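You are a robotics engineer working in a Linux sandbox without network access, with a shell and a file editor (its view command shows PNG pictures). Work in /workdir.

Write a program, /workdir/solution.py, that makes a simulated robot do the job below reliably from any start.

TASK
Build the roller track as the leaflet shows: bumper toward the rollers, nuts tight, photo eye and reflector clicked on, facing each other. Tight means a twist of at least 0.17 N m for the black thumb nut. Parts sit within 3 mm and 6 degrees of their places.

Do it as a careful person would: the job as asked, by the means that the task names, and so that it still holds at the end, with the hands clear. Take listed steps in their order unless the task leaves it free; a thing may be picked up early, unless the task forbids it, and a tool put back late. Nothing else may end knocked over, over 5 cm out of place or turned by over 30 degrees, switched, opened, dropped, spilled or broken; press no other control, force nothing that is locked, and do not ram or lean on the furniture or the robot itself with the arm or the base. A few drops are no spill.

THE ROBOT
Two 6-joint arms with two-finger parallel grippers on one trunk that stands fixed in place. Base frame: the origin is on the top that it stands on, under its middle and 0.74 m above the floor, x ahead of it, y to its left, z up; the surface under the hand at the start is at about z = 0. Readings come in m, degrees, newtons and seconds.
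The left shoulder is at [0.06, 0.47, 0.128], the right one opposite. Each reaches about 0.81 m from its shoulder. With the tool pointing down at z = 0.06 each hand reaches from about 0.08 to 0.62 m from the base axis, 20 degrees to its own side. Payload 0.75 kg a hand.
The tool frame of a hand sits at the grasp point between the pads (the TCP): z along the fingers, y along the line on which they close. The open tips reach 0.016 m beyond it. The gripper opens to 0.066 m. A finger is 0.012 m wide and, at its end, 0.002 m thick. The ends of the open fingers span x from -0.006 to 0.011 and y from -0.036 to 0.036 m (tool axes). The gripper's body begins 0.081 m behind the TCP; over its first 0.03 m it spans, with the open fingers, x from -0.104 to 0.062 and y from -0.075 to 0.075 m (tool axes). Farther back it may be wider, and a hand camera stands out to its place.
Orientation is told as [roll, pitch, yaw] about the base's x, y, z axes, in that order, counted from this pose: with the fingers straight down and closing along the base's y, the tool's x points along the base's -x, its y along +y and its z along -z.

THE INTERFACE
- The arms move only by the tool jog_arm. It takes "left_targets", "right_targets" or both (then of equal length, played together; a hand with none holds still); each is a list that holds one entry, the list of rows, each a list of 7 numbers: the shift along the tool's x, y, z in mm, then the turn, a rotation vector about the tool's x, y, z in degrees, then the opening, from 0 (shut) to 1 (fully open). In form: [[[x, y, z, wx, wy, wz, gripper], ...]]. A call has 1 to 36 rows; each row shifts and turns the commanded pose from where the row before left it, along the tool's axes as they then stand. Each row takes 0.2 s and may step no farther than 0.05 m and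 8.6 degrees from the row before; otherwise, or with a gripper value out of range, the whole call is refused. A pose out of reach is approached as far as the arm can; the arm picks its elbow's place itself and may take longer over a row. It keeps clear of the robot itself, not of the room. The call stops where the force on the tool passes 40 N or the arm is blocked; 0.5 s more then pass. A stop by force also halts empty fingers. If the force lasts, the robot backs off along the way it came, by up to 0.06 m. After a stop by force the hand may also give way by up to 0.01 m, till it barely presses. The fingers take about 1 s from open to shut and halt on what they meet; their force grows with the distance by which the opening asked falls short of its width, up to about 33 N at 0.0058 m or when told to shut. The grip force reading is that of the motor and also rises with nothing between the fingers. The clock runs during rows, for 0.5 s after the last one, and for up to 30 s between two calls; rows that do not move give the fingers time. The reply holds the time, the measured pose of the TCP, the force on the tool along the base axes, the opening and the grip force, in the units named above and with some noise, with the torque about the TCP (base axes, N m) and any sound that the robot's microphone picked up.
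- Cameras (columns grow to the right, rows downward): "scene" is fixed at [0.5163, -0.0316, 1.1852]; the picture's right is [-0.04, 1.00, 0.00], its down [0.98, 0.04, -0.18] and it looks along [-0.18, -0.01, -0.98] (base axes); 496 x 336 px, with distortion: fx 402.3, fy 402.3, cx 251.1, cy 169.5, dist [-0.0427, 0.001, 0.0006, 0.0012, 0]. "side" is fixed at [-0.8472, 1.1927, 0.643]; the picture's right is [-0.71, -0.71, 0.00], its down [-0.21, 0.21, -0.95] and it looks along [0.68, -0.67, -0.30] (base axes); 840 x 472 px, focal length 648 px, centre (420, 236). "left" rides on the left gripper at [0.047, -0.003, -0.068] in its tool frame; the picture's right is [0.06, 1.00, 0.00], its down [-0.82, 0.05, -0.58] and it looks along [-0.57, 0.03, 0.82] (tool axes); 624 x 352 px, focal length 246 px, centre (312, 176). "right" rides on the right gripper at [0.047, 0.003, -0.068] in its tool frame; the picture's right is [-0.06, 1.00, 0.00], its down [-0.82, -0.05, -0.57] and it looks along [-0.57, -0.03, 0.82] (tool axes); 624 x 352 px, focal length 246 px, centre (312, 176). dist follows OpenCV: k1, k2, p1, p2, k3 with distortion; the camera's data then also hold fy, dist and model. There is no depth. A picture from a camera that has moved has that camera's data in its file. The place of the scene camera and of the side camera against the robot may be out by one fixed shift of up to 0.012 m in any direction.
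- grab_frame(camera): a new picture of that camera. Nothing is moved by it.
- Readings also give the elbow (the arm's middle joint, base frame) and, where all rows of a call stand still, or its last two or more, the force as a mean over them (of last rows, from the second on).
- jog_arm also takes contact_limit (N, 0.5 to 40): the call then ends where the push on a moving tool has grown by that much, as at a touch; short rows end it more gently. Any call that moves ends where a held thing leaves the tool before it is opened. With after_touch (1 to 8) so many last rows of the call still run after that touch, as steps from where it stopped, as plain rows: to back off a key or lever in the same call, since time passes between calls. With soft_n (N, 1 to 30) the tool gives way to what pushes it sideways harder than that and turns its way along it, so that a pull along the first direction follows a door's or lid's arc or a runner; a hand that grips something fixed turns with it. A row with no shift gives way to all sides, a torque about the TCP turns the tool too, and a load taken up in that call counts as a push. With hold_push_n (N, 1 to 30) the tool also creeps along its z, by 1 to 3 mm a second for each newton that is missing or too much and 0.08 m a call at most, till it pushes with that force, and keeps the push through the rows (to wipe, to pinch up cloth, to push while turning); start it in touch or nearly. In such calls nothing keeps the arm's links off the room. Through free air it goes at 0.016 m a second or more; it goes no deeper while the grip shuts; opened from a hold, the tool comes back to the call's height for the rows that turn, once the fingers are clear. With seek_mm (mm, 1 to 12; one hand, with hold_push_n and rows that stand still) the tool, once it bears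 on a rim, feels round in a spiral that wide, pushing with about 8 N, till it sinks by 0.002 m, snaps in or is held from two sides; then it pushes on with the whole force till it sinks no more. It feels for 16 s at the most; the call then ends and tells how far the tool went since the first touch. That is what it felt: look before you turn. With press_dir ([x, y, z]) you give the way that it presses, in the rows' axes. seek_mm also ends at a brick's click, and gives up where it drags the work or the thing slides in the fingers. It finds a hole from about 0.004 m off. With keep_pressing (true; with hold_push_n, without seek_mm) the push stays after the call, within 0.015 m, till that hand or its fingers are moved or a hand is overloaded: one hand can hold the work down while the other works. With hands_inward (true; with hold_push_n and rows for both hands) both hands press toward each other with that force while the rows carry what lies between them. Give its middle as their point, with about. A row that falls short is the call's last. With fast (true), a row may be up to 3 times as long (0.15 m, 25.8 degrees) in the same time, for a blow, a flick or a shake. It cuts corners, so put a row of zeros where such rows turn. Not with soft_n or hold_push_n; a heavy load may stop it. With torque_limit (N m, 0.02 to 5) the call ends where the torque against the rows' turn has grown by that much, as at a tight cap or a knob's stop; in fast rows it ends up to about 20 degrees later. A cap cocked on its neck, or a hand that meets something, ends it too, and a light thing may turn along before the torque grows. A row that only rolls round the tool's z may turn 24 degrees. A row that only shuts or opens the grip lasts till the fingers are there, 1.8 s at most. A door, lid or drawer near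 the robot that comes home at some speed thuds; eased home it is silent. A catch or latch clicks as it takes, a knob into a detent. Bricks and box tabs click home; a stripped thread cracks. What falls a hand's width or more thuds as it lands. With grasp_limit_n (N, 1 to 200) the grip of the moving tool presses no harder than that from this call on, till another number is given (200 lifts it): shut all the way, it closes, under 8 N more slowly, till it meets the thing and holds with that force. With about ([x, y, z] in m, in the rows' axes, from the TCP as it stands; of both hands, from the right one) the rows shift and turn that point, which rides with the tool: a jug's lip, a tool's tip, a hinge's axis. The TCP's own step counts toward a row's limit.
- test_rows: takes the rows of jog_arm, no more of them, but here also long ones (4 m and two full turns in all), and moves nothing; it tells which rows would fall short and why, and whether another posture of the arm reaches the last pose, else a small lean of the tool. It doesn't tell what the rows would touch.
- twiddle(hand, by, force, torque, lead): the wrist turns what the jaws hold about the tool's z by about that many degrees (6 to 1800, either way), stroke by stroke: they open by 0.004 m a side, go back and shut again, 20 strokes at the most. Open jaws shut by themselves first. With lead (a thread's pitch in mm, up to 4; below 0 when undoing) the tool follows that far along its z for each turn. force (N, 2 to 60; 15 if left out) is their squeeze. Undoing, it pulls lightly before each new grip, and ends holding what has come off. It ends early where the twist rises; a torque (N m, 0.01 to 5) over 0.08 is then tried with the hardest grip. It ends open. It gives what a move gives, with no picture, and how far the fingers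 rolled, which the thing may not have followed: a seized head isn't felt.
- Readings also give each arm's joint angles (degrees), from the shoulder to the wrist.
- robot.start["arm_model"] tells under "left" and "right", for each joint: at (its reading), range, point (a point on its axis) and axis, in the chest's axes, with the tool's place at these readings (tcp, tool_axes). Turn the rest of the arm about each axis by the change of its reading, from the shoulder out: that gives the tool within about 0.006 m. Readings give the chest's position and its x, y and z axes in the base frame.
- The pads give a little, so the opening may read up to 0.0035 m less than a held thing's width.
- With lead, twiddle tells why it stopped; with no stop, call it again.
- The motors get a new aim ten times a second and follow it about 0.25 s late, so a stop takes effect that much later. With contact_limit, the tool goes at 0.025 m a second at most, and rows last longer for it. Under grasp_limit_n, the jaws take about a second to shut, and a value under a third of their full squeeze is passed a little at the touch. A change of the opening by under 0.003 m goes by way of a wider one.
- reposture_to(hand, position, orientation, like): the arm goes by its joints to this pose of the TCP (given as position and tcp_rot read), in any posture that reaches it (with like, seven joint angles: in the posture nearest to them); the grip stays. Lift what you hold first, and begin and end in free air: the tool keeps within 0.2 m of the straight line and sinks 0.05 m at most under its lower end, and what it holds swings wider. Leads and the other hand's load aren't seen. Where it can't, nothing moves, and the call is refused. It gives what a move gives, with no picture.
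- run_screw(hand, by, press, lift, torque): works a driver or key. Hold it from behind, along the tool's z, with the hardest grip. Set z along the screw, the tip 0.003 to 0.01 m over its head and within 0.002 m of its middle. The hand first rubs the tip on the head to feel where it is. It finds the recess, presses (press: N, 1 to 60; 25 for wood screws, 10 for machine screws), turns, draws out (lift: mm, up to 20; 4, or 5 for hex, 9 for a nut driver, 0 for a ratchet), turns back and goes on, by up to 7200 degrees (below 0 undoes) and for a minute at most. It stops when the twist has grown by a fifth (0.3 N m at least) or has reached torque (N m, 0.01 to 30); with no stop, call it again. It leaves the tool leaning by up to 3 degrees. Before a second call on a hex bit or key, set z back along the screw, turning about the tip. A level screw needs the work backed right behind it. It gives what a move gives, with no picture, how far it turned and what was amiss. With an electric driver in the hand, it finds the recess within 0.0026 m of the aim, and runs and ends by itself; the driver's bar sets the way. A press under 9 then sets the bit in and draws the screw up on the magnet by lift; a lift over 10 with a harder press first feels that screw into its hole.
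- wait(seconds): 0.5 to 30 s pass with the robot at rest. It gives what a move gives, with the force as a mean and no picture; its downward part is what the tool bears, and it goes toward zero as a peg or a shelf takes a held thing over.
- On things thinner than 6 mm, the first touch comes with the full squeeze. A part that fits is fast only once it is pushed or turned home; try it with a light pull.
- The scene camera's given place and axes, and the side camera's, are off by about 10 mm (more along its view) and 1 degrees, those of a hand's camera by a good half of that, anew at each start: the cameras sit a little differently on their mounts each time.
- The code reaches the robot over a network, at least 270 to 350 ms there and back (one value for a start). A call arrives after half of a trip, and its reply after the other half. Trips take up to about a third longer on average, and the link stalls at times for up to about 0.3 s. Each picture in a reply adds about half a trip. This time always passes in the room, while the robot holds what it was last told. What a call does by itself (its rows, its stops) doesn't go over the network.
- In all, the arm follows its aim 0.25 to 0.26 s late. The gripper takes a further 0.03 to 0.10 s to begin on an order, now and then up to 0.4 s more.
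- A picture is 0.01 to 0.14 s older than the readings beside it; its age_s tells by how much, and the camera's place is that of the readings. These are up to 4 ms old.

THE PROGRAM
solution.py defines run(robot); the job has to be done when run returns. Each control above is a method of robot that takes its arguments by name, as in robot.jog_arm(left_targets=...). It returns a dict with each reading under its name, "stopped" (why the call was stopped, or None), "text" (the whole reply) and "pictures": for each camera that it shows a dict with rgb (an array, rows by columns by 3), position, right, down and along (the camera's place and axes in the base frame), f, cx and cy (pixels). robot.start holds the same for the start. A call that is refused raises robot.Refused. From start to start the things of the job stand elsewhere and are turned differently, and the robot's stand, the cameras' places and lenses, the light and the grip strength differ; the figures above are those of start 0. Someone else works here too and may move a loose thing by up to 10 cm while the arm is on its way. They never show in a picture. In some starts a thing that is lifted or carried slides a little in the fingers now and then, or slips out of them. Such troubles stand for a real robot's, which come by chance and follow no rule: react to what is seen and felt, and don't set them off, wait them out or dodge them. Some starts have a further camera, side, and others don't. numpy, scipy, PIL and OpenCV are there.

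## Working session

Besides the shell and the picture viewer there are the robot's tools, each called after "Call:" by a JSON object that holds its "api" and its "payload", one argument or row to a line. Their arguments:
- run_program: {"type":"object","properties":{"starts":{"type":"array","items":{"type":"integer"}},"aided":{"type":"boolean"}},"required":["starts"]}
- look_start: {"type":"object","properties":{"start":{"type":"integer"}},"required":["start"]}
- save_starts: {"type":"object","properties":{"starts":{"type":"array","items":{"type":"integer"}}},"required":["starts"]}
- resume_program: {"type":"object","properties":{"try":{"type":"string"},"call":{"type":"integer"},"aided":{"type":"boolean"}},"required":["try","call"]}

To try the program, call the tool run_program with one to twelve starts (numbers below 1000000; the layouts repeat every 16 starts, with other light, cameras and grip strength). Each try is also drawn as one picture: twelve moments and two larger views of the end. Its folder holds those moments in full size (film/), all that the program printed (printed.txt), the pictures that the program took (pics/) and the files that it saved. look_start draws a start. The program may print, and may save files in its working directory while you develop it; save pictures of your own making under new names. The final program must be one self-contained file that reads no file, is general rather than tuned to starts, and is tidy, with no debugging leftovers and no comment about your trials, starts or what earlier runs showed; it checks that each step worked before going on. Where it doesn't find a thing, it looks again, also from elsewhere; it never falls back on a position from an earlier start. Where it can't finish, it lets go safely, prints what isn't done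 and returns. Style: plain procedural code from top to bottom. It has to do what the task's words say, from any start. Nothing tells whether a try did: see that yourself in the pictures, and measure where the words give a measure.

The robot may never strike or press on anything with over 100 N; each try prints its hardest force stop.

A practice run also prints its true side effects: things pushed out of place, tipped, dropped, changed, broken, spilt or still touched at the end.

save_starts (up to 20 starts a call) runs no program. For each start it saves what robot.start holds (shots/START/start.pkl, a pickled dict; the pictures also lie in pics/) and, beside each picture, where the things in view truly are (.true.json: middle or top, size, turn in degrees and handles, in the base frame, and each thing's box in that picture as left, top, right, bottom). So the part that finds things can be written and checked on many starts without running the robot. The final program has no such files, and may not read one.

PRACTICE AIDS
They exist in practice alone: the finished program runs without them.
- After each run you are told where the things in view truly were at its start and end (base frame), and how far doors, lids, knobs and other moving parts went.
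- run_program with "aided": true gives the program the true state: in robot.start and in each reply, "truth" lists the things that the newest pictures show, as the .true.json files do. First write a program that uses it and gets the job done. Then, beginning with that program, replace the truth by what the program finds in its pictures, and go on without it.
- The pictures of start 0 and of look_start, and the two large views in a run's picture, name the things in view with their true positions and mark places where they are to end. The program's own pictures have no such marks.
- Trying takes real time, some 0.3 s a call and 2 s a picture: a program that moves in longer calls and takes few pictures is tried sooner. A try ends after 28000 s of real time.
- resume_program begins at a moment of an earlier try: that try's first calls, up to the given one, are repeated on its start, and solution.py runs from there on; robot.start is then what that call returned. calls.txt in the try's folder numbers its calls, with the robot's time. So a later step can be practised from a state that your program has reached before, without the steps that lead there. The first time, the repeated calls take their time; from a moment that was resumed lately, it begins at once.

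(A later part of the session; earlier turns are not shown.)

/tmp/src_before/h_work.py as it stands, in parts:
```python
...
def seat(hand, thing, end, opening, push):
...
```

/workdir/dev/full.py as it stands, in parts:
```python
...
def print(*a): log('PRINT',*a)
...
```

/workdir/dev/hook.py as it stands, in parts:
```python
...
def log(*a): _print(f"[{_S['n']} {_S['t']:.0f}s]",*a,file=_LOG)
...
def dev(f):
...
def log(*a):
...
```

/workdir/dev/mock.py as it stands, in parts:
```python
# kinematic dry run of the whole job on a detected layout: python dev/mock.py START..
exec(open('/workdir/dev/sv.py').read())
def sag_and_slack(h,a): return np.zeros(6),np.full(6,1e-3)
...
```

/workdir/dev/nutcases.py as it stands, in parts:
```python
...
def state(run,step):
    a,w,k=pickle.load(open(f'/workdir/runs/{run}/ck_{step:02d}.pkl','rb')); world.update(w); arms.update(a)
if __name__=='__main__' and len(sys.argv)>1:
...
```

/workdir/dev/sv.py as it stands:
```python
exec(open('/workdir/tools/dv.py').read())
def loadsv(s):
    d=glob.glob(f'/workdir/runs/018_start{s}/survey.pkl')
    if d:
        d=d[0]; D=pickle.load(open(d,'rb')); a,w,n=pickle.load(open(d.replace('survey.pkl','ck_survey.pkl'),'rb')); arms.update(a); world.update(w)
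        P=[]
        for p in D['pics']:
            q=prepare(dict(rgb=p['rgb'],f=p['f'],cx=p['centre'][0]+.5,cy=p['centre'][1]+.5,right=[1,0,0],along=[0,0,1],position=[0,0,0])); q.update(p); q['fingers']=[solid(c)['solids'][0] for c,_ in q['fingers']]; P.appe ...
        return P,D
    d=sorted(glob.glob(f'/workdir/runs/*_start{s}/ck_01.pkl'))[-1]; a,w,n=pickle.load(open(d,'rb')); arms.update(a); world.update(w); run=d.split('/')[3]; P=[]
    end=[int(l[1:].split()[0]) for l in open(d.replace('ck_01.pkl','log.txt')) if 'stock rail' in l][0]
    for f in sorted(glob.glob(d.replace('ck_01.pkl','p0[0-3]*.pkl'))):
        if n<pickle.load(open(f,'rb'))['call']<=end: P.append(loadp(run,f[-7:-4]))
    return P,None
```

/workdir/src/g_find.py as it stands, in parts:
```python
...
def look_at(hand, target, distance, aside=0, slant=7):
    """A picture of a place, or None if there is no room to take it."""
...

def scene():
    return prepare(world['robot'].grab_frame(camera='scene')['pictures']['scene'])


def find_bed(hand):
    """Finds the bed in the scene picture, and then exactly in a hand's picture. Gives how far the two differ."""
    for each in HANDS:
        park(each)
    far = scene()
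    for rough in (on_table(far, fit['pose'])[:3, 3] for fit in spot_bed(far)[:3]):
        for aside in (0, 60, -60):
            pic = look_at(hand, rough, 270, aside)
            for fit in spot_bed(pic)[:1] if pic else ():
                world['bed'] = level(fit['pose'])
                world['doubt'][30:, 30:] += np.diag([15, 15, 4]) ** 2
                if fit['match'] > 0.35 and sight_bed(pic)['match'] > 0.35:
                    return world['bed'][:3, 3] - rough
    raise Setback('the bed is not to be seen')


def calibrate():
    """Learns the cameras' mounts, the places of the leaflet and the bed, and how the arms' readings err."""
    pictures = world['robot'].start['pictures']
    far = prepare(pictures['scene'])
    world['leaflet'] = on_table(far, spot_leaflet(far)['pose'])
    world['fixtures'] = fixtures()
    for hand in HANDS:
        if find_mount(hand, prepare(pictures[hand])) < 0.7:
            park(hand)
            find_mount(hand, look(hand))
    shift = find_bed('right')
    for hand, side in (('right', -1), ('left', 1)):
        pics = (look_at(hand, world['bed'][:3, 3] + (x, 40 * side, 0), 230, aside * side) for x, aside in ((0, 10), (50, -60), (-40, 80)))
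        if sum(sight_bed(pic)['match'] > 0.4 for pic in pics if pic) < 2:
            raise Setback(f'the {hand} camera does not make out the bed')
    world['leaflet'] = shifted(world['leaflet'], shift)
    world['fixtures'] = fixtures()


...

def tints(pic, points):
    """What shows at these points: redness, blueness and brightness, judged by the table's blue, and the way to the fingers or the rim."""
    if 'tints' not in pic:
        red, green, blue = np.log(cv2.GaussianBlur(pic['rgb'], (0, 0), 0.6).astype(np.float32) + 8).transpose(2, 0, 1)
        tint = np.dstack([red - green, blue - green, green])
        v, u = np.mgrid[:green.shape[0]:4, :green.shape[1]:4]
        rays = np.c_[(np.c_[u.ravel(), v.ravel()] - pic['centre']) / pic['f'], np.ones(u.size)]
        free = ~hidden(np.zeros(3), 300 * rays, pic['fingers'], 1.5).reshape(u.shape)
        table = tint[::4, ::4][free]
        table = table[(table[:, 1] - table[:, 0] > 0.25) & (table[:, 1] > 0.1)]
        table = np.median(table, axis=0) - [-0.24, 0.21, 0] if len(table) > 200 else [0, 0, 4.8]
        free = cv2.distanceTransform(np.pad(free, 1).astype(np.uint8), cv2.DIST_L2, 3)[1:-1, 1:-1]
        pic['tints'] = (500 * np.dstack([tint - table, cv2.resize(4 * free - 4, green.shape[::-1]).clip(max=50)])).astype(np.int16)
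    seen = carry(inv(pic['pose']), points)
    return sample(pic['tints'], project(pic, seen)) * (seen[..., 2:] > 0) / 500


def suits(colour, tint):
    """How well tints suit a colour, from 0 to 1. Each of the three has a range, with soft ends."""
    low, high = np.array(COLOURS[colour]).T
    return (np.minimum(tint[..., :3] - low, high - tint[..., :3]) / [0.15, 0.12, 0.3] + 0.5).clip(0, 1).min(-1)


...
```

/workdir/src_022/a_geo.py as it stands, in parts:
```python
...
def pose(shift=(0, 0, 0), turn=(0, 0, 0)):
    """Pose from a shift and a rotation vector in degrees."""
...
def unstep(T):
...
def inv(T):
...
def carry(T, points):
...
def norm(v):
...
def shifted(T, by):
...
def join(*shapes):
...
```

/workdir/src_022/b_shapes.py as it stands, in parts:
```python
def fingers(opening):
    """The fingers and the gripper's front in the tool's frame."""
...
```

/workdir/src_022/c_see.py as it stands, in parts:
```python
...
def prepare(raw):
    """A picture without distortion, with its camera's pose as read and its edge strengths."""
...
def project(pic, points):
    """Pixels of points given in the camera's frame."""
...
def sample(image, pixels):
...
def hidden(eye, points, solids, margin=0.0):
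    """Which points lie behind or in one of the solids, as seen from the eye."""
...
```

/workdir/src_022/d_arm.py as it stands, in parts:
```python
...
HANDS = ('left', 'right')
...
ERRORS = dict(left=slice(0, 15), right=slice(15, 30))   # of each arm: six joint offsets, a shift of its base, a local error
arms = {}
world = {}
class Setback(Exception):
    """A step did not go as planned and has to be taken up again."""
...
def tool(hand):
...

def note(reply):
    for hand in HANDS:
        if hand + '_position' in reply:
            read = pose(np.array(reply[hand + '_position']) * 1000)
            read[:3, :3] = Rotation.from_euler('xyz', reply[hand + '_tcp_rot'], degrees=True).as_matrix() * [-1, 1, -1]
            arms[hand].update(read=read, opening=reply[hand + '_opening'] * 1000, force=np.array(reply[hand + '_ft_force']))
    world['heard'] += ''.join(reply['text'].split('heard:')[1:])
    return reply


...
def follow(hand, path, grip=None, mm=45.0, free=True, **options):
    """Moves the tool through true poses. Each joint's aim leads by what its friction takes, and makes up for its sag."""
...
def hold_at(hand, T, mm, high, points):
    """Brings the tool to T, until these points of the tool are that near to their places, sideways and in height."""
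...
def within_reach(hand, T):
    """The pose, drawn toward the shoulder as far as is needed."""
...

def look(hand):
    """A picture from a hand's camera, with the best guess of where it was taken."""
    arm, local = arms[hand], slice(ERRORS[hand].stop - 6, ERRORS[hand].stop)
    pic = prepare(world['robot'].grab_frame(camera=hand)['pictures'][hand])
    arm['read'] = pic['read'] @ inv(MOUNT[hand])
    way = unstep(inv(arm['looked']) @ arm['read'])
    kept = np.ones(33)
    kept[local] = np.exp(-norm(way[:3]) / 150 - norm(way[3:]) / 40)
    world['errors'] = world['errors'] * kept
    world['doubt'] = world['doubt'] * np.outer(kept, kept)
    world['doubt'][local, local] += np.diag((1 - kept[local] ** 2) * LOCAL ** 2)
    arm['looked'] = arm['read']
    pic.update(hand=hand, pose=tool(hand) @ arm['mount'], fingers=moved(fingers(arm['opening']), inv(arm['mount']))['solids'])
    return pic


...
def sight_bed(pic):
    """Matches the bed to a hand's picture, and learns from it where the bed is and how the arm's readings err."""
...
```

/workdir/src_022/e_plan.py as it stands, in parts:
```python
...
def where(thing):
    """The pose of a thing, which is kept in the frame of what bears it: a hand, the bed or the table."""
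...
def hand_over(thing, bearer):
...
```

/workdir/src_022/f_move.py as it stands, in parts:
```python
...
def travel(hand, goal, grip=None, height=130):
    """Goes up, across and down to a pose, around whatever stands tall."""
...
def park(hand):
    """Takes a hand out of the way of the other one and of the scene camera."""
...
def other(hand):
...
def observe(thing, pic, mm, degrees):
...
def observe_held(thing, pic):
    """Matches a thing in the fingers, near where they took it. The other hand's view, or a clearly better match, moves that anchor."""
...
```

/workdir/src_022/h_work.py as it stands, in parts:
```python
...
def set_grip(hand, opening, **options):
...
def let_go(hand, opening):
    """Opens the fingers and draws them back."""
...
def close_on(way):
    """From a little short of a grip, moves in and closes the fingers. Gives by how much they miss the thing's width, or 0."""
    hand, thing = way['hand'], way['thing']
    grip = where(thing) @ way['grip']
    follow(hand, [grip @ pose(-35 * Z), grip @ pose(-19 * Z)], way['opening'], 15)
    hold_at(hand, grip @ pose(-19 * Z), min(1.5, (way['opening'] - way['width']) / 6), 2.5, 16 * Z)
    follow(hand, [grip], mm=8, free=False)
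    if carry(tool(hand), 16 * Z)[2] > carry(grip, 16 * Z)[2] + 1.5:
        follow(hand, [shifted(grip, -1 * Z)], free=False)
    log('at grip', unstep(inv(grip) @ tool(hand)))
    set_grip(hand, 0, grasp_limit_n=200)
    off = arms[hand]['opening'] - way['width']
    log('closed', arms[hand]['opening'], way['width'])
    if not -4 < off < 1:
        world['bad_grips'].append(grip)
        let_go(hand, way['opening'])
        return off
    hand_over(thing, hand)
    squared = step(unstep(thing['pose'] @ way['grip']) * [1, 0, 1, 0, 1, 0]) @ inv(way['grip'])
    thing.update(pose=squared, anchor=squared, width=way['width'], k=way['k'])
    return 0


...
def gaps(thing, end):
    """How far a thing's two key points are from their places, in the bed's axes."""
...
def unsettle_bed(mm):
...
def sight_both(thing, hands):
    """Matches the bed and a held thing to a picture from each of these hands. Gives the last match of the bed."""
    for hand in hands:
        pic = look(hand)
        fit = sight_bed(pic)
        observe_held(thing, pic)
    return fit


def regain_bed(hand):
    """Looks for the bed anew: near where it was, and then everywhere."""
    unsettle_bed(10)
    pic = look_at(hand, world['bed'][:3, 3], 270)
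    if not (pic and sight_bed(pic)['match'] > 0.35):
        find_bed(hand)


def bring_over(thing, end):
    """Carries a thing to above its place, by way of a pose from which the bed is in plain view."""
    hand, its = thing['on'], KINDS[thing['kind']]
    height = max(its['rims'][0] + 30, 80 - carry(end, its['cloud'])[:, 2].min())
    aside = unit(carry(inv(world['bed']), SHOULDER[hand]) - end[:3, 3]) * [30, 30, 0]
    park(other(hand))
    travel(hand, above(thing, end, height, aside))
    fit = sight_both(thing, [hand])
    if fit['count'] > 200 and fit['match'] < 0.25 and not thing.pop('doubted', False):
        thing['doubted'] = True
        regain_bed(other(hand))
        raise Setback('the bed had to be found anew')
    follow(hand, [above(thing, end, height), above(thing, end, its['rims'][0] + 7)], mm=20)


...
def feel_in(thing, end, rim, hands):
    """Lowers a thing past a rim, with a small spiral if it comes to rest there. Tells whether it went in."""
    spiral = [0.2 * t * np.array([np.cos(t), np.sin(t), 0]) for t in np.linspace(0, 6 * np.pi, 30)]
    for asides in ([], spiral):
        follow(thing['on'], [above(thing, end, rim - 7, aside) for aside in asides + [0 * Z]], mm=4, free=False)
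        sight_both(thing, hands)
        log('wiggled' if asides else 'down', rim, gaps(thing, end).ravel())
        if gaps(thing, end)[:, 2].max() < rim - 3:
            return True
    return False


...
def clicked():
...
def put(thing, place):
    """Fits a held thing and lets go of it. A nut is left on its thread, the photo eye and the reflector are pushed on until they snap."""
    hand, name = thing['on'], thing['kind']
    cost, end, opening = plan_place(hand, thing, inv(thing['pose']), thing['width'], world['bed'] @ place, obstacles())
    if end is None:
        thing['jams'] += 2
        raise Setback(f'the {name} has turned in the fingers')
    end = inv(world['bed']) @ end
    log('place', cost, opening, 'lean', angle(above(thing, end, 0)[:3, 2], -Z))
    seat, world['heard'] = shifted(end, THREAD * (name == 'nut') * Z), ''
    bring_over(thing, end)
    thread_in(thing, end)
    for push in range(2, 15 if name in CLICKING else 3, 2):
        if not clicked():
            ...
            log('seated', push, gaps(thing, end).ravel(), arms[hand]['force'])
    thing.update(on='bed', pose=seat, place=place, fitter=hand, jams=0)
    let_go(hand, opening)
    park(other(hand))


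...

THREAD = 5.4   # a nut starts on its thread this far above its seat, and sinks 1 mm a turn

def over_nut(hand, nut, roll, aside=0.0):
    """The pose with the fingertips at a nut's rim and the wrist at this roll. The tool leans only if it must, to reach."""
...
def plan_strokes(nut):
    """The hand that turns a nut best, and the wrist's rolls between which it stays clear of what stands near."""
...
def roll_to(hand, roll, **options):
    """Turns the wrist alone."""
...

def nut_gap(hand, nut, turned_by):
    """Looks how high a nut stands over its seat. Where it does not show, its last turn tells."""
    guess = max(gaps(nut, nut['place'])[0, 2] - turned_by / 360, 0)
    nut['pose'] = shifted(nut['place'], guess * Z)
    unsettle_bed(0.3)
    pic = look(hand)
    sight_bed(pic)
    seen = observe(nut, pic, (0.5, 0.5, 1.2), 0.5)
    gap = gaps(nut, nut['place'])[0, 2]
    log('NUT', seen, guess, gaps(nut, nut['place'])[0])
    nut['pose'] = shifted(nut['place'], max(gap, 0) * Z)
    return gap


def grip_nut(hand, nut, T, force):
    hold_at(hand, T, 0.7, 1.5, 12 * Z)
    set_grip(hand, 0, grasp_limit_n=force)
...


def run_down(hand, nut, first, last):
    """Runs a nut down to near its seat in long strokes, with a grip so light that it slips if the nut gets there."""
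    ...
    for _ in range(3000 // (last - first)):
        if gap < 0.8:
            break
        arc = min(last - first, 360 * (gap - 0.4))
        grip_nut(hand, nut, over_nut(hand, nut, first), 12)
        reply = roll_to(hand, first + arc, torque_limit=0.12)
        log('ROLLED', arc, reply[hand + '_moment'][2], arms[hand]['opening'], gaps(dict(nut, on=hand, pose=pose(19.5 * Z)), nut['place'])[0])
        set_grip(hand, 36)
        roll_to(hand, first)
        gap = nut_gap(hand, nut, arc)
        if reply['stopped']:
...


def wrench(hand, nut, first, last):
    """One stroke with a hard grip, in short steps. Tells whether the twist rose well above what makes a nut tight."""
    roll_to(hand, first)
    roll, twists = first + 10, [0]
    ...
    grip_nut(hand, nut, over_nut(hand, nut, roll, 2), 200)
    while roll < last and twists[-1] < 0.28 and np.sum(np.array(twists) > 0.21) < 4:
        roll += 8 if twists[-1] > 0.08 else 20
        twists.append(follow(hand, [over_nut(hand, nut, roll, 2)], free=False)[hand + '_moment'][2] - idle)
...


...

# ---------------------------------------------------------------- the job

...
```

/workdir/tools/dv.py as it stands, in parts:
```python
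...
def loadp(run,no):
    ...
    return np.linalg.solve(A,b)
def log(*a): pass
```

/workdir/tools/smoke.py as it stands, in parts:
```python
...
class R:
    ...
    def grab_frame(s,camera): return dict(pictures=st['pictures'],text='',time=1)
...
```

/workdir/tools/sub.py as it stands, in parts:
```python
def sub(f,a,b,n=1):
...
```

```bash
cd /workdir && cat tools/sub.py && cat > /tmp/ed1.py <<'EOF'
exec(open('tools/sub.py').read())
# A
sub('src/d_arm.py','''def look(hand):
    """A picture from a hand's camera, with the best guess of where it was taken."""
    arm, local = arms[hand], slice(ERRORS[hand].stop - 6, ERRORS[hand].stop)
    pic = prepare(world['robot'].grab_frame(camera=hand)['pictures'][hand])
''','''def grab(camera):
    reply = world['robot'].grab_frame(camera=camera)
    listen(reply)
    return prepare(reply['pictures'][camera])


def look(hand):
    """A picture from a hand's camera, with the best guess of where it was taken."""
    arm, local = arms[hand], slice(ERRORS[hand].stop - 6, ERRORS[hand].stop)
    pic = grab(hand)
''')
sub('src/d_arm.py','''def note(reply):
''','''def listen(reply):
    world['heard'] += ''.join(reply['text'].split('heard:')[1:])


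def note(reply):
''')
sub('src/d_arm.py','''    world['heard'] += ''.join(reply['text'].split('heard:')[1:])
    return reply
''','''    listen(reply)
    return reply
''')
sub('src/g_find.py','''def scene():
    return prepare(world['robot'].grab_frame(camera='scene')['pictures']['scene'])
''','''def scene():
    """A picture from the fixed camera, with both arms out of the way."""
    for hand in HANDS:
        park(hand)
    return grab('scene')
''')
sub('src/g_find.py','''    for each in HANDS:
        park(each)
    far = scene()
''','''    far = scene()
''')
# D
sub('src/h_work.py','''    """From a little short of a grip, moves in and closes the fingers. Gives by how much they miss the thing's width, or 0."""
    hand, thing = way['hand'], way['thing']
    grip = where(thing) @ way['grip']
    follow(hand, [grip @ pose(-35 * Z), grip @ pose(-19 * Z)], way['opening'], 15)
    hold_at(hand, grip @ pose(-19 * Z), min(1.5, (way['opening'] - way['width']) / 6), 2.5, 16 * Z)
    follow(hand, [grip], mm=8, free=False)
    if carry(tool(hand), 16 * Z)[2] > carry(grip, 16 * Z)[2] + 1.5:
        follow(hand, [shifted(grip, -1 * Z)], free=False)
    log('at grip', unstep(inv(grip) @ tool(hand)))
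    set_grip(hand, 0, grasp_limit_n=200)
    off = arms[hand]['opening'] - way['width']
    log('closed', arms[hand]['opening'], way['width'])
    if not -4 < off < 1:
        world['bad_grips'].append(grip)
        let_go(hand, way['opening'])
        return off
    hand_over(thing, hand)
''','''    """From a little short of a grip, moves in and closes the fingers unless they are blocked. Gives by how much they miss the thing's width, or 0."""
    hand, thing = way['hand'], way['thing']
    grip = where(thing) @ way['grip']
    earlier = sum(norm(T[:3, 3] - grip[:3, 3]) < 30 for T in world['bad_grips'])
    world['bad_grips'].append(grip)
    follow(hand, [grip @ pose(-35 * Z), grip @ pose(-19 * Z)], way['opening'], 15)
    hold_at(hand, grip @ pose(-19 * Z), min(1.5, (way['opening'] - way['width']) / 6), 2.5, 16 * Z)
    follow(hand, [grip], mm=8, free=False)
    if 1.5 < carry(tool(hand), 16 * Z)[2] - carry(grip, 16 * Z)[2] < 4:
        follow(hand, [shifted(grip, -1 * Z)], free=False)
    log('at grip', unstep(inv(grip) @ tool(hand)))
    if (inv(tool(hand)) @ grip)[2, 3] < 4 + earlier:
        set_grip(hand, 0, grasp_limit_n=200)
    off = arms[hand]['opening'] - way['width']
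    log('closed', arms[hand]['opening'], way['width'])
    if not -4 < off < 1:
        let_go(hand, way['opening'])
        return off
    world['bad_grips'].pop()
    hand_over(thing, hand)
''')
# C
sub('src/h_work.py','''        if gaps(thing, end)[:, 2].max() < rim - 3:
            return True
''','''        heights = gaps(thing, end)[:, 2]
        if heights.max() < rim - 3 and np.ptp(heights) < 3.5:
            return True
''')
sub('src/h_work.py','''    thing.update(on='bed', pose=seat, place=place, fitter=hand, jams=0)
''','''    if not clicked() and np.abs(gaps(thing, seat)).max() > 5:
        thing['jams'] += 1
        raise Setback(f'the {name} does not go home')
    thing.update(on='bed', pose=seat, place=place, fitter=hand, jams=0)
''')
# B
sub('src/h_work.py','THREAD = 5.4 ','THREAD = 6.0 ')
sub('src/h_work.py','''    """Looks how high a nut stands over its seat. Where it does not show, its last turn tells."""
    guess = max(gaps(nut, nut['place'])[0, 2] - turned_by / 360, 0)
    nut['pose'] = shifted(nut['place'], guess * Z)
    unsettle_bed(0.3)
    pic = look(hand)
    sight_bed(pic)
    seen = observe(nut, pic, (0.5, 0.5, 1.2), 0.5)
    gap = gaps(nut, nut['place'])[0, 2]
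    log('NUT', seen, guess, gaps(nut, nut['place'])[0])
    nut['pose'] = shifted(nut['place'], max(gap, 0) * Z)
    return gap
''','''    """How high a nut stands over its seat: as its turns tell, unless a picture clearly says otherwise."""
    gap = max(gaps(nut, nut['place'])[0, 2] - turned_by / 360, 0)
    nut['pose'] = shifted(nut['place'], gap * Z)
    pic = look(hand)
    for doubt in (0.3 + turned_by / 400, 5):
        unsettle_bed(doubt)
        if sight_bed(pic)['match'] > 0.3 and observe(nut, pic, (0.5, 0.5, 1.2), 0.5):
            log('NUT', doubt, gap, gaps(nut, nut['place'])[0])
            gap = np.clip(gap, *(gaps(nut, nut['place'])[0, 2] + np.array([-1.3, 1.3])))
            nut['pose'] = shifted(nut['place'], max(gap, 0) * Z)
            return gap
    log('NUT unseen', gap)
    return gap
''')
EOF
python /tmp/ed1.py; grep -h -B2 -A2 "NUT False" runs/022_start*/log.txt | cut -c1-180; grep -h -B1 " NUT " runs/022_start*/log.txt | grep BED | sed 's/.*BED m//' | cut -c1-4 | sort | head -30 | tr '\n' ' '
```

```text
def sub(f,a,b,n=1):
    f='/workdir/'+f; s=open(f).read(); assert s.count(a)>=1,(f,a); open(f,'w').write(s.replace(a,b,n))
[716 1478s] HARD 0.0 [0.   0.43] 21.2 [-6.3 10.3 -3.2] [-0.74 -0.33  0.6 ] 
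[718 1479s]   p173 BED m0.45 n1201 [ 0.57 -0.47  0.28 -0.11 -0.04 -0.2 ] sd [0.4 0.2 0.3 0.2 0.3 0.1] 0.1s
[718 1479s] NUT False 0.7376296559364827 [ 0.   -0.    0.74] 
[720 1483s] CHECKPOINT 18
[720 1483s] ===== fit the reflector cpu 85
--
[474 1016s] ROLLED 228.36178092029803 -0.11 21.1 [ 7.12 -3.24  0.43]
[477 1020s]   p137 BED m0.11 n1167 [-0.18  0.03  0.04 -0.    0.   -0.02] sd [0.5 0.9 2.2 0.4 1.  0.4] 0.1s
[477 1020s] NUT False 0.4 [0.  0.  0.4] 
[480 1024s]   hold_at 1 [-0.2  0.6  1.4]
[485 1032s] HARD 0.07 [0.   0.08 0.02 0.15 0.42] 17.3 [  5.    6.  -10.8] [-5.61 -0.84  0.82] 
[487 1033s]   p138 BED m0.06 n380 [-0.92 -2.06 -0.1  -0.06  0.02 -0.12] sd [0.8 0.8 2.4 1.1 1.8 0.5] 0.1s
[487 1033s] NUT False 0.1833333333333319 [0.   0.   0.18] 
[489 1037s] CHECKPOINT 15
[489 1037s] ===== fit the nut cpu 111
0.06 0.11 0.30 0.35 0.36 0.37 0.37 0.37 0.37 0.37 0.37 0.37 0.38 0.38 0.38 0.38 0.38 0.38 0.38 0.38 0.38 0.39 0.39 0.39 0.39 0.40 0.40 0.40 0.40 0.40 
```

```bash
cd /workdir && cat > /tmp/ed2.py <<'EOF'
exec(open('tools/sub.py').read())
s=open('src/h_work.py').read()
a=s.index('def nut_gap'); b=s.index('def grip_nut')
s=s[:a]+'''def nut_gap(hand, nut, turned_by):
    """How high a nut stands over its seat: as its turns tell, unless a picture clearly says otherwise."""
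    gap = max(gaps(nut, nut['place'])[0, 2] - turned_by / 360, 0)
    nut['pose'] = shifted(nut['place'], gap * Z)
    unsettle_bed(0.5)
    pic = look(hand)
    confirm_bed(pic, hand)
    if observe(nut, pic, (0.5, 0.5, 1.2), 0.5):
        log('NUT', gap, gaps(nut, nut['place'])[0])
        gap = np.clip(gap, *(gaps(nut, nut['place'])[0, 2] + np.array([-1.3, 1.3])))
    nut['pose'] = shifted(nut['place'], max(gap, 0) * Z)
    return gap


'''+s[b:]
a=s.index('def regain_bed'); b=s.index('def bring_over')
s=s[:a]+'''def confirm_bed(pic, free_hand):
    """Matches the bed to a picture. If it is not where it was, looks for it nearby, from higher up, and then everywhere."""
    doubted = world.pop('doubted', False)
    for mm in (0, 5):
        unsettle_bed(mm)
        fit = sight_bed(pic)
        if doubted or fit['count'] < 200 or fit['match'] > 0.3:
            return
    world['doubted'] = True
    unsettle_bed(10)
    pic = look_at(free_hand, world['bed'][:3, 3], 270)
    if not (pic and sight_bed(pic)['match'] > 0.35):
        find_bed(free_hand)
    raise Setback('the bed had to be found anew')


'''+s[b:]
open('src/h_work.py','w').write(s)
sub('src/h_work.py','''    fit = sight_both(thing, [hand])
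    if fit['count'] > 200 and fit['match'] < 0.25 and not thing.pop('doubted', False):
        thing['doubted'] = True
        regain_bed(other(hand))
        raise Setback('the bed had to be found anew')
''','''    pic = look(hand)
    confirm_bed(pic, other(hand))
    observe_held(thing, pic)
''')
sub('src/h_work.py','''each of these hands. Gives the last match of the bed."""
    for hand in hands:
        pic = look(hand)
        fit = sight_bed(pic)
        observe_held(thing, pic)
    return fit
''','''each of these hands."""
    for hand in hands:
        pic = look(hand)
        sight_bed(pic)
        observe_held(thing, pic)
''')
sub('src/h_work.py','''        if gap < 0.8:
            break
        arc = min(last - first, 360 * (gap - 0.4))
''','''        if gap < 0.45:
            break
        arc = min(last - first, 360 * (gap - 0.2))
''')
sub('src/h_work.py','''    set_grip(hand, 36)
    return nut_gap(hand, nut, roll - first) < 2.5 and (twists[-1] >= 0.28 or np.sum(np.array(twists) > 0.21) >= 4)
''','''    gripped = arms[hand]['opening'] > 19
    set_grip(hand, 36)
    return nut_gap(hand, nut, roll - first) < 2 and gripped and risen(twists)
''')
sub('src/h_work.py','''    while roll < last and twists[-1] < 0.28 and np.sum(np.array(twists) > 0.21) < 4:
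''','''    while roll < last and not risen(twists):
''')
sub('src/h_work.py','''def wrench(hand, nut, first, last):
    """One stroke with a hard grip, in short steps. Tells whether the twist rose well above what makes a nut tight."""
''','''def risen(twists):
    """Whether the twist has risen well above the 0.17 N m that make a nut tight."""
    return twists[-1] >= 0.28 or np.sum(np.array(twists) > 0.21) >= 4


def wrench(hand, nut, first, last):
    """One stroke with a hard grip, in short steps. Tells whether it made the nut tight."""
''')
EOF
python /tmp/ed2.py; grep -h "HARD" runs/022_start*/log.txt | sed 's/^\[[^]]*\] HARD //' | cut -c1-150 | awk '{print}' | grep -E "0\.(2[89]|[3-9])[0-9]* *\]" | head -50
```

```text
0.0 [ 0.    0.05  0.01  0.03  0.06 -0.02  0.03  0.03  0.04] 22.8 [6.6 8.  0.9] [0.28 1.15 0.21] 
0.02 [0.   0.04 0.06 0.06 0.11 0.18 0.24 0.38] 21.3 [11.4 11.7  0.3] [-0.53  1.06  0.16] 
0.0 [ 0.    0.03  0.04  0.07  0.05  0.03  0.07  0.2   0.16 -0.02] 21.8 [ 3.8  9.2 -1.6] [-1.19  0.88  0.35] TRUE-est [ 0.  -0.4 -1.2] yaw -13 tilt 0
0.03 [0.   0.12 0.08 0.36] 21.4 [ -5.1 -11.8  -0.1] [-0.73 -0.03  0.2 ] TRUE-est [ 0.1 -0.5 -0.5] yaw -29 tilt 0
0.02 [0.   0.02 0.03 0.11 0.06 0.11 0.07 0.36] 21.3 [ 3.2 -4.   0.8] [ 0.42  0.7  -0.16] TRUE-est [ 0.4 -0.4 -0.8] yaw 12 tilt 0
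0.08 [ 0.   -0.05 -0.05 -0.09 -0.03 -0.03 -0.08 -0.06 -0.06] 21.3 [ 1.9 -3.5 -0.3] [ 0.63  0.18 -0.27] 
0.0 [0.   0.   0.08 0.11 0.09 0.09 0.19 0.28] 21.3 [-2.4  2.3  0.1] [-0.62  0.86  0.27] 
0.04 [ 0.   -0.04 -0.02  0.    0.03  0.19  0.24  0.38] 21.3 [-5.3 -7.5 -0.1] [-0.55  0.25 -0.31] TRUE-est [ 0.5 -0.4 -0.7] yaw 16 tilt 0
0.05 [0.   0.42] 21.3 [ 0.7 -3.8  7.6] [-0.66 -0.82  2.26] 
0.04 [ 0.   -0.03  0.    0.01  0.05  0.07  0.26  0.12  0.01  0.47] 21.3 [ 5.2 -6.1 -1.5] [ 0.18  0.46 -0.1 ] TRUE-est [ 1.2  0.1 -0.8] yaw -170 tilt 0
0.0 [ 0.    0.03  0.02  0.05  0.03  0.08  0.06  0.1  -0.02  0.05] 21.3 [  2.  -11.5  -0.6] [-1.7  -0.24 -0.12] 
0.0 [ 0.    0.03 -0.01  0.11  0.08  0.09  0.07  0.06  0.1   0.09  0.05] 21.3 [ 0.4 -7.6 -4.4] [-0.83  0.1  -0.63] 
0.09 [ 0.   -0.09 -0.02 -0.03 -0.11  0.17  0.27  0.36] 21.3 [-1.1 -3.9 -4.8] [-0.37  0.72  0.58] 
0.0 [ 0.    0.1   0.03  0.05 -0.01  0.06  0.05  0.08  0.04  0.06] 21.1 [17.8 23.7  1.1] [ 0.09 -0.36  0.82] TRUE-est [ 0.  -0.7  0.1] yaw 68 tilt 0
0.03 [ 0.    0.01  0.01  0.02 -0.03  0.    0.    0.02  0.01] 22.2 [20.6 25.8 -0.5] [-1.13 -0.38  0.71] TRUE-est [ 0.  -0.8 -0.3] yaw -95 tilt 0
0.04 [ 0.    0.04  0.    0.01 -0.02  0.03 -0.02 -0.01 -0.02] 22.700000000000003 [21.5 27.4 -0.2] [-1.97  0.31  0.67] TRUE-est [ 0.   0.3 -1. ] yaw 106
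0.03 [0.   0.01 0.09 0.15 0.24 0.33] 21.3 [8.3 9.1 0.8] [ 0.34  1.57 -1.03] TRUE-est [ 1.  -0.1 -1.7] yaw 40 tilt 0
0.0 [ 0.   -0.02  0.02  0.04  0.03  0.09  0.07  0.04  0.04  0.1 ] 22.9 [  4.3 -16.5  -0.5] [1.91 0.08 0.82] 
0.0 [ 0.    0.03  0.05  0.02 -0.03  0.07  0.07  0.01  0.  ] 22.1 [ 2.4 -8.6 -3.6] [-0.17 -0.19 -0.43] 
0.04 [0.   0.02 0.01 0.02 0.02 0.05 0.3 ] 22.599999999999998 [-0.5 -4.3 -1.6] [-0.18  0.08  0.07] 
0.03 [0.   0.46] 21.4 [-9.5 10.2  0.3] [ 0.34 -0.67  1.01] 
0.08 [ 0.   -0.02 -0.01 -0.05 -0.01 -0.03 -0.05 -0.08 -0.11] 22.700000000000003 [ 2.5 -8.5  0. ] [ 0.09  0.6  -0.17] TRUE-est [0.6 0.2 0.7] yaw 62 til
0.07 [ 0.   -0.05 -0.08 -0.07  0.03  0.01  0.02 -0.08  0.02] 22.700000000000003 [ 2.6 -9.6  0.3] [1.1  0.73 1.66] TRUE-est [ 0.6  0.2 -1.1] yaw 112 ti
0.0 [ 0.   -0.06 -0.04  0.08  0.1   0.06  0.07  0.01  0.03  0.  ] 21.3 [  2.8 -12.3  -0.3] [1.74 0.78 0.61] TRUE-est [ 0.7  0.3 -0.7] yaw -56 tilt 0
0.02 [0.   0.1  0.04 0.07 0.29] 22.2 [ -1.2   2.1 -12.3] [-0.13  1.05 -0.46] TRUE-est [ 0.7  0.3 -1.4] yaw -123 tilt 0
0.0 [0.   0.38] 21.2 [-10.2 -11.9  -3.9] [-0.15 -0.71  1.04] 
0.0 [ 0.   -0.02  0.41] 21.2 [ -6.2 -11.1   1. ] [ 0.72 -0.82  1.67] TRUE-est [-0.1 -0.6 -1.3] yaw 119 tilt 0
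0.06 [ 0.   -0.01 -0.02  0.    0.06  0.3 ] 22.700000000000003 [  9.3 -12.    0.6] [-1.38 -0.61 -0.45] TRUE-est [-0.  -0.1 -1.3] yaw 49 tilt 0
0.0 [0.   0.43] 21.2 [-6.3 10.3 -3.2] [-0.74 -0.33  0.6 ] 
0.0 [0.   0.03 0.05 0.11 0.21 0.26 0.26 0.16 0.13 0.32] 21.2 [6.  4.6 1. ] [-0.51  0.11  1.08] 
0.0 [0.   0.06 0.07 0.   0.02 0.12 0.16 0.1  0.13 0.19 0.32] 21.4 [3.7 7.  3. ] [-0.06 -0.09  1.23] 
0.07 [0.   0.08 0.02 0.15 0.42] 17.3 [  5.    6.  -10.8] [-5.61 -0.84  0.82] 
0.0 [ 0.    0.01  0.01  0.04  0.05  0.04 -0.04  0.01  0.12] 22.8 [ 7.2 11.1  0. ] [ 0.37  0.29 -0.51] 
0.04 [0.   0.02 0.14 0.22 0.3 ] 21.4 [2.6 4.  0.9] [-0.27  0.06 -0.33] 
0.0 [ 0.    0.01  0.   -0.05  0.03  0.07  0.02  0.1   0.19  0.24] 21.4 [ 0.5 -3.8  0.2] [ 0.92 -1.42  0.79] TRUE-est [ 0.6  0.3 -1.3] yaw -69 tilt 0
0.02 [0.   0.29] 21.4 [-5.9  7.   3.3] [-0.22  0.89  0.7 ] TRUE-est [ 0.6  0.3 -0.5] yaw -71 tilt 0
0.0 [ 0.    0.05  0.    0.    0.1  -0.01  0.08  0.07  0.08  0.07] 22.8 [  4.4 -11.2  -4. ] [ 0.55 -1.54  0.38] TRUE-est [ 0.5  0.2 -0.1] yaw 151 tilt 
0.0 [ 0.   -0.03  0.05 -0.06  0.05  0.01  0.1  -0.01  0.04 -0.02] 21.1 [  5.1 -11.8  -2.1] [-0.12 -0.25  0.48] TRUE-est [ 0.4  0.2 -0.2] yaw -9 tilt 0
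0.0 [0.   0.38] 21.1 [-3.1  2.4 -4.5] [ 0.55 -0.36  0.4 ] TRUE-est [ 0.5  0.2 -0.7] yaw -172 tilt 0
0.0 [ 0.    0.02 -0.02  0.03  0.06  0.07  0.08  0.07  0.06] 22.8 [ 8.2 10.6 -1.9] [-0.82  1.09 -0.56] TRUE-est [-0.   0.3 -0.6] yaw 172 tilt 0
0.02 [0.   0.   0.02 0.03 0.02 0.03 0.   0.09 0.12 0.14] 21.6 [17.8 20.4  1.9] [ 0.46 -0.05  0.69] TRUE-est [-0.   0.3 -1.9] yaw 27 tilt 0
0.0 [0.   0.21 0.1  0.29] 21.4 [-4.3 -6.   0.8] [0.23 0.33 0.21] TRUE-est [-0.   0.3 -1.4] yaw 13 tilt 0
0.0 [0.   0.24 0.23 0.14 0.23 0.51] 21.4 [2.3 3.9 0.5] [-0.63  0.37  0.85] 
0.05 [ 0.   -0.06  0.    0.05  0.24  0.31] 22.3 [ 1.1 -2.1  0.8] [-0.22 -0.89  1.68] 
0.06 [0.   0.47] 21.4 [-2.4  1.4  5.2] [-0.55  0.46  1.98] TRUE-est [-0.  -0.7 -1.2] yaw -178 tilt 0
0.03 [ 0.   -0.07 -0.05  0.03  0.01  0.03 -0.05  0.1   0.05  0.3 ] 21.2 [6.8 9.5 0.1] [-1.41 -0.14 -1.46] 
0.0 [ 0.   -0.03 -0.06  0.09  0.08  0.38] 21.4 [ 1.8  2.8 -4.7] [-0.29 -1.35 -1.33] TRUE-est [-0.2  1.1 -0.8] yaw 176 tilt 0
0.0 [ 0.    0.08  0.07  0.04  0.02  0.01  0.04 -0.02  0.  ] 21.4 [  6.4 -13.5  -5.8] [-1.18 -0.84 -0.57] 
0.06 [ 0.   -0.05  0.07  0.    0.22  0.12  0.02  0.43] 21.2 [  7.  -15.9   2.7] [-0.45 -0.3   0.49] 
0.0 [ 0.   -0.01  0.09  0.04  0.06  0.06] 21.4 [-1.4 11.6 -0.3] [-0.35 -1.4   1.17] TRUE-est [-1.1 -1.1 -0.1] yaw -159 tilt 0
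```

```bash
cd /workdir && ls runs/022_start80 | grep -v "^p[0-9]\|^ck_"; ls runs | tail -12; cat runs/022_start80/printed.txt | head; grep -E "HARD|ROLLED|===== fit the nut|hover" runs/022_start85/log.txt | sed -n '/nut/,$p' | cut -c1-200 | head -60
```

```text
calls.txt
film
film.png
log.txt
moves.txt
pics
printed.txt
solution.py
021_start62
021_start66
022_start80
022_start81
022_start82
022_start83
022_start84
022_start85
022_start86
022_start92
022_start93
022_start95
[405 871s] ===== fit the nut cpu 106
[416 897s] hover ['right'] [-0.1  -0.36 21.72 -0.1  -0.36 21.72] 
[428 925s] ROLLED 300 0.07 21.8 [ 1.37 -0.33  1.83]
[435 938s] ROLLED 300 0.0 23.5 [0.05 0.01 5.46]
[440 950s] ROLLED 300 0.05 21.8 [-0.87 -0.12  6.35]
[447 963s] ROLLED 300 0.08 22.4 [ 0.18 -0.19  5.76]
[453 976s] ROLLED 300 0.01 21.8 [ 0.46 -0.05 -1.37]
[460 990s] ROLLED 300 0.06 23.099999999999998 [ 0.8  -0.2   2.31]
[466 1003s] ROLLED 300 0.01 23.099999999999998 [ 0.19 -0.22  2.57]
[474 1016s] ROLLED 228.36178092029803 -0.11 21.1 [ 7.12 -3.24  0.43]
[485 1032s] HARD 0.07 [0.   0.08 0.02 0.15 0.42] 17.3 [  5.    6.  -10.8] [-5.61 -0.84  0.82] 
[489 1037s] ===== fit the nut cpu 111
[506 1080s] hover ['right'] [-0.51 -0.28 21.57 -0.51 -0.28 21.57] 
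[517 1102s] ROLLED 300 0.0 23.5 [0.98 0.21 2.84]
[523 1115s] ROLLED 300 0.06 21.8 [-1.85 -0.39  6.92]
[529 1128s] ROLLED 300 0.03 23.5 [1.45 0.18 0.82]
[535 1142s] ROLLED 300 0.0 21.8 [-1.48 -0.3   5.5 ]
[544 1158s] ROLLED 300 0.05 23.5 [ 1.1  -0.09  2.2 ]
[551 1172s] ROLLED 300 0.0 21.8 [-2.18 -0.25 -0.89]
[559 1186s] ROLLED 212.1053029832081 0.06 23.5 [ 0.2  -0.66  0.89]
[574 1208s] HARD 0.0 [ 0.    0.01  0.01  0.04  0.05  0.04 -0.04  0.01  0.12] 22.8 [ 7.2 11.1  0. ] [ 0.37  0.29 -0.51] 
[586 1225s] HARD 0.04 [0.   0.02 0.14 0.22 0.3 ] 21.4 [2.6 4.  0.9] [-0.27  0.06 -0.33] 
[590 1230s] ===== fit the nut cpu 117
[616 1289s] hover ['right'] [ 0.53 -0.2  22.04  0.53 -0.2  22.04] TRUE-est [0.1 0.6 1.5] yaw -0 tilt 1
[629 1317s] ROLLED 300 0.06 23.5 [ 0.73 -1.15  7.22]
[635 1331s] ROLLED 300 0.05 21.8 [1.53 0.64 3.86]
[641 1344s] ROLLED 300 0.0 23.099999999999998 [ 0.57 -1.54  4.83]
[647 1357s] ROLLED 300 0.02 21.8 [1.37 1.09 2.12]
[654 1370s] ROLLED 300 0.02 23.5 [ 0.5  -0.6   2.21]
[662 1385s] ROLLED 300 -0.03 22.4 [ 0.3  -0.65  2.13]
[667 1396s] ROLLED 300 -0.01 21.8 [ 0.49 -0.19  1.62]
[684 1422s] HARD 0.0 [ 0.    0.01  0.   -0.05  0.03  0.07  0.02  0.1   0.19  0.24] 21.4 [ 0.5 -3.8  0.2] [ 0.92 -1.42  0.79] TRUE-est [ 0.6  0.3 -1.3] yaw -69 tilt 0
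[694 1435s] HARD 0.02 [0.   0.29] 21.4 [-5.9  7.   3.3] [-0.22  0.89  0.7 ] TRUE-est [ 0.6  0.3 -0.5] yaw -71 tilt 0
[698 1440s] ===== fit the nut cpu 121
[753 1549s] hover ['right'] [-0.08 -0.19 20.47 -0.08 -0.19 20.47] TRUE-est [-0.4  0.3  1. ] yaw -145 tilt 1
[768 1580s] ROLLED 300 0.05 23.5 [0.09 0.1  5.84]
[774 1593s] ROLLED 300 0.04 21.8 [-1.37 -1.96  3.77]
[780 1605s] ROLLED 300 0.06 23.099999999999998 [0.14 0.28 3.11]
[786 1619s] ROLLED 300 0.02 21.8 [-1.26 -1.33  2.07]
[792 1631s] ROLLED 300 -0.03 23.099999999999998 [0.51 0.37 2.39]
[799 1645s] ROLLED 236.95371469203997 0.05 21.8 [ 1.41 -2.72  1.03]
[814 1669s] HARD 0.0 [ 0.    0.05  0.    0.    0.1  -0.01  0.08  0.07  0.08  0.07] 22.8 [  4.4 -11.2  -4. ] [ 0.55 -1.54  0.38] TRUE-est [ 0.5  0.2 -0.1] yaw 151 tilt 0
[828 1690s] HARD 0.0 [ 0.   -0.03  0.05 -0.06  0.05  0.01  0.1  -0.01  0.04 -0.02] 21.1 [  5.1 -11.8  -2.1] [-0.12 -0.25  0.48] TRUE-est [ 0.4  0.2 -0.2] yaw -9 tilt 0
[845 1714s] HARD 0.0 [ 0.   -0.01  0.04  0.1   0.11  0.03  0.03  0.01  0.18  0.11  0.2 ] 22.4 [-5.   7.3  2.3] [ 0.52 -0.78  1.53] TRUE-est [ 0.4  0.2 -1. ] yaw -161 tilt 0
[853 1724s] HARD 0.0 [0.   0.38] 21.1 [-3.1  2.4 -4.5] [ 0.55 -0.36  0.4 ] TRUE-est [ 0.5  0.2 -0.7] yaw -172 tilt 0
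[876 1791s] hover ['left'] [-0.03  0.22 12.82 -0.03  0.22 12.82] 
[904 1853s] hover ['left'] [-0.35  0.23 13.05 -0.35  0.23 13.05] 
```

```bash
cd /workdir && cat > /tmp/ed3.py <<'EOF'
exec(open('tools/sub.py').read())
s=open('src/h_work.py').read()
a=s.index('def risen'); b=s.index('# ---------------------------------------------------------------- the job')
s=s[:a]+'''def risen(twists):
    """Whether the twist has risen well above the 0.17 N m that make a nut tight."""
    return twists[-1] >= 0.28 or np.sum(np.array(twists) > 0.21) >= 4


def wrench(hand, nut, first, last, stride):
    """One stroke with a hard grip, in short steps. Gives how far it turned until the nut held against it, else None."""
    roll_to(hand, first)
    roll, twists = first + 10, [0]
    idle = np.clip(follow(hand, [over_nut(hand, nut, roll, 2)])[hand + '_moment'][2], 0, 0.15)
    grip_nut(hand, nut, over_nut(hand, nut, roll, 2), 200)
    while roll < last and not risen(twists):
        roll += 8 if twists[-1] > 0.08 or len(twists) * stride <= 32 else 20
        twists.append(follow(hand, [over_nut(hand, nut, roll, 2)], free=False)[hand + '_moment'][2] - idle)
    log('HARD', idle, np.array(twists), arms[hand]['opening'], arms[hand]['force'], gaps(dict(nut, on=hand, pose=pose((2, 0, 19.5))), nut['place'])[0])
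    gripped, by = arms[hand]['opening'] > 19, roll - first - 10
    set_grip(hand, 36)
    return by if nut_gap(hand, nut, by) < 2 and gripped and risen(twists) else None


def tighten(nut):
    """Runs a nut down and turns it hard. It is tight when it holds against one stroke, and at once against the next."""
    hand, first, last = plan_strokes(nut)
    log('STROKES', hand, first, last)
    if last - first < 60:
        raise Setback('there is no room to turn the nut')
    park(other(hand))
    travel(hand, within_reach(hand, shifted(over_nut(hand, nut, first), 30 * Z)), 40)
    run_down(hand, nut, first, last)
    first, last = np.clip((first + last) // 2 + np.array([-80, 80]), first, last - 20)
    now = None
    for _ in range(3 + 1000 // (last - first)):
        before, now = now, wrench(hand, nut, first, last, gently=now is not None)
        if before and now and now <= 40:
            return let_go(hand, 40)
    raise Setback('the nut does not come tight')


'''+s[b:]
s=s.replace('def wrench(hand, nut, first, last, stride):','def wrench(hand, nut, first, last, gently):').replace("or len(twists) * stride <= 32 else 20","or (gently and len(twists) < 6) else 20")
open('src/h_work.py','w').write(s)

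s=open('src/g_find.py').read()
a=s.index('def tints'); b=s.index('def suits')
s=s[:a]+'''def tints(pic, points):
    """What shows at these points: redness, blueness and brightness, judged by the table's blue, and the way to the fingers or the rim."""
    if 'tints' not in pic:
        tint, usual = raw_tints(pic), arms[pic['hand']]['table']
        v, u = np.mgrid[:tint.shape[0]:4, :tint.shape[1]:4]
        rays = np.c_[(np.c_[u.ravel(), v.ravel()] - pic['centre']) / pic['f'], np.ones(u.size)]
        free = ~hidden(np.zeros(3), 300 * rays, pic['fingers'], 1.5).reshape(u.shape)
        table = tint[::4, ::4][free]
        table = table[norm(table[:, :2] - usual[:2]) < 0.12]
        table = (np.median(table, axis=0) if len(table) > 200 else usual) - [-0.24, 0.21, 0]
        free = cv2.distanceTransform(np.pad(free, 1).astype(np.uint8), cv2.DIST_L2, 3)[1:-1, 1:-1]
        pic['tints'] = (500 * np.dstack([tint - table, cv2.resize(4 * free - 4, tint.shape[1::-1]).clip(max=50)])).astype(np.int16)
    seen = carry(inv(pic['pose']), points)
    return sample(pic['tints'], project(pic, seen)) * (seen[..., 2:] > 0) / 500


'''+s[b:]
s=s.replace('''def calibrate():
    """Learns the cameras' mounts, the places of the leaflet and the bed, and how the arms' readings err."""
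''','''def raw_tints(pic):
    red, green, blue = np.log(cv2.GaussianBlur(pic['rgb'], (0, 0), 0.6).astype(np.float32) + 8).transpose(2, 0, 1)
    return np.dstack([red - green, blue - green, green])


def table_tint(pics):
    """How a camera renders the table, which is the bluest of the large things around the bed."""
    tint = np.vstack([raw_tints(pic)[::4, ::4].reshape(-1, 3) for pic in pics])
    return np.median(tint[np.argsort(tint[:, 1] - tint[:, 0])][len(tint) * 70 // 100:len(tint) * 95 // 100], axis=0)


def calibrate():
    """Learns the cameras' mounts and colours, the places of the leaflet and the bed, and how the arms' readings err."""
''')
s=s.replace('''        pics = (look_at(hand, world['bed'][:3, 3] + (x, 40 * side, 0), 230, aside * side) for x, aside in ((0, 10), (50, -60), (-40, 80)))
        if sum(sight_bed(pic)['match'] > 0.4 for pic in pics if pic) < 2:
            raise Setback(f'the {hand} camera does not make out the bed')
''','''        pics = (look_at(hand, world['bed'][:3, 3] + (x, 40 * side, 0), 230, aside * side) for x, aside in ((0, 10), (50, -60), (-40, 80)))
        pics = [pic for pic in pics if pic and sight_bed(pic)['match'] > 0.4]
        if len(pics) < 2:
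            raise Setback(f'the {hand} camera does not make out the bed')
        arms[hand]['table'] = table_tint(pics)
''')
open('src/g_find.py','w').write(s)
sub('tools/dv.py','def log(*a): pass','''def log(*a): pass
def settint(run):
    P=[loadp(run,k) for k in range(2,9) if glob.glob('/workdir/runs/'+run+f'*/p{k:03d}.pkl')]
    for h in HANDS: arms.setdefault(h,{})['table']=table_tint([p for p in P if p['hand']==h][-3:])''')
sub('dev/nutcases.py',"world.update(w); arms.update(a)","world.update(w); arms.update(a); settint(run)")
sub('dev/sv.py',"        return P,D","        for h,k in zip(HANDS,(0,-8)):\n            for q in (P[:len(P)//2] if h=='left' else P[len(P)//2:]): q.setdefault('hand',h)\n        for h in HANDS: arms[h]['table']=table_tint([q for q in P if q['hand']==h][:2])\n        return P,D")
sub('dev/sv.py',"    return P,None","    settint(run)\n    return P,None")
EOF
python /tmp/ed3.py; grep -n "STROKES" runs/022_start*/log.txt | awk '{print $(NF-1),$NF}' | sort | uniq -c; cat > /tmp/t1.py <<'EOF'
exec(open('/workdir/tools/dv.py').read())
for d in sorted(glob.glob('runs/022_*')+glob.glob('runs/021_*')):
    run=d[5:]; settint(run); out=[]
    for h in HANDS:
        cnt=[];dev=[]
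        for k in range(9,120,4):
            try: p=loadp(run,k)
            except Exception: continue
            if p['hand']!=h: continue
            t=raw_tints(p)[::4,::4].reshape(-1,3); m=norm(t[:,:2]-arms[h]['table'][:2])<.12; cnt.append(m.sum())
            if m.sum()>200: dev.append(np.median(t[m],0)-arms[h]['table'])
        out.append(f"{h[0]} {arms[h]['table']} mincount {min(cnt)} dev {np.mean(dev,0)} sd {np.std(dev,0)}")
    print(run,*out)
EOF
python /tmp/t1.py
```

```text
      1 -140 -30
     37 -150 150
021_start54 l [-0.21  0.19  5.14] mincount 1001 dev [ 0.   -0.01 -0.24] sd [0.01 0.01 0.2 ] r [-0.19  0.16  4.98] mincount 70 dev [ 0.01 -0.01 -0.18] sd [0.01 0.01 0.16]
021_start56 l [-0.17  0.16  4.91] mincount 2590 dev [-0.   -0.   -0.04] sd [0.   0.   0.06] r [-0.2   0.18  4.93] mincount 3817 dev [ 0.   -0.   -0.08] sd [0.   0.   0.05]
021_start58 l [-0.21  0.18  4.79] mincount 2894 dev [ 0.   -0.   -0.06] sd [0.   0.   0.08] r [-0.22  0.19  4.98] mincount 334 dev [ 0.    0.   -0.06] sd [0.01 0.01 0.13]
021_start59 l [-0.2   0.2   4.75] mincount 1312 dev [ 0.   -0.   -0.06] sd [0.01 0.   0.13] r [-0.21  0.2   4.99] mincount 460 dev [ 0.   -0.   -0.03] sd [0.01 0.01 0.09]
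021_start62 l [-0.21  0.19  4.93] mincount 1094 dev [ 0.   -0.   -0.08] sd [0.01 0.01 0.11] r [-0.2   0.18  5.02] mincount 3169 dev [ 0.   -0.   -0.03] sd [0.   0.   0.06]
021_start66 l [-0.15  0.14  4.92] mincount 1943 dev [-0.    0.   -0.11] sd [0.01 0.   0.13] r [-0.23  0.19  5.02] mincount 219 dev [ 0.01 -0.01 -0.13] sd [0.01 0.01 0.09]
022_start80 l [-0.14  0.14  5.11] mincount 1050 dev [ 0.   -0.   -0.07] sd [0.01 0.   0.11] r [-0.14  0.14  5.03] mincount 218 dev [-0.    0.   -0.12] sd [0.01 0.   0.08]
022_start81 l [-0.18  0.17  5.16] mincount 1888 dev [-0.    0.   -0.23] sd [0.01 0.01 0.16] r [-0.19  0.16  5.16] mincount 374 dev [ 0.01 -0.   -0.12] sd [0.01 0.01 0.18]
022_start82 l [-0.19  0.16  4.94] mincount 2588 dev [-0.01  0.   -0.04] sd [0.01 0.   0.09] r [-0.23  0.21  5.  ] mincount 174 dev [ 0.   -0.   -0.16] sd [0.01 0.01 0.09]
022_start83 l [-0.17  0.15  4.86] mincount 2946 dev [-0.   -0.   -0.03] sd [0.01 0.   0.09] r [-0.17  0.15  4.88] mincount 479 dev [ 0.01 -0.01 -0.09] sd [0.01 0.01 0.14]
022_start84 l [-0.16  0.13  4.82] mincount 2890 dev [-0.    0.   -0.05] sd [0.01 0.   0.1 ] r [-0.11  0.08  4.75] mincount 595 dev [ 0.01 -0.   -0.02] sd [0.01 0.   0.08]
022_start85 l [-0.21  0.19  4.92] mincount 1742 dev [ 0.   -0.   -0.16] sd [0.01 0.01 0.39] r [-0.26  0.24  4.98] mincount 246 dev [ 0.02 -0.01 -0.55] sd [0.02 0.01 0.49]
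022_start86 l [-0.26  0.19  5.09] mincount 2580 dev [ 0.  -0.  -0.1] sd [0.   0.   0.06] r [-0.2   0.16  5.08] mincount 183 dev [ 0.  -0.  -0.1] sd [0.01 0.   0.1 ]
022_start92 l [-0.24  0.18  4.94] mincount 3168 dev [ 0.   -0.   -0.15] sd [0.   0.   0.08] r [-0.21  0.18  4.89] mincount 517 dev [ 0.   -0.   -0.09] sd [0.01 0.01 0.15]
022_start93 l [-0.18  0.15  4.89] mincount 3147 dev [-0.   -0.   -0.01] sd [0.01 0.   0.07] r [-0.23  0.18  5.13] mincount 580 dev [ 0.   -0.   -0.23] sd [0.02 0.01 0.35]
022_start95 l [-0.21  0.14  4.84] mincount 2071 dev [-0.   -0.    0.01] sd [0.01 0.   0.11] r [-0.21  0.14  4.83] mincount 510 dev [ 0.   -0.   -0.03] sd [0.01 0.   0.14]
```

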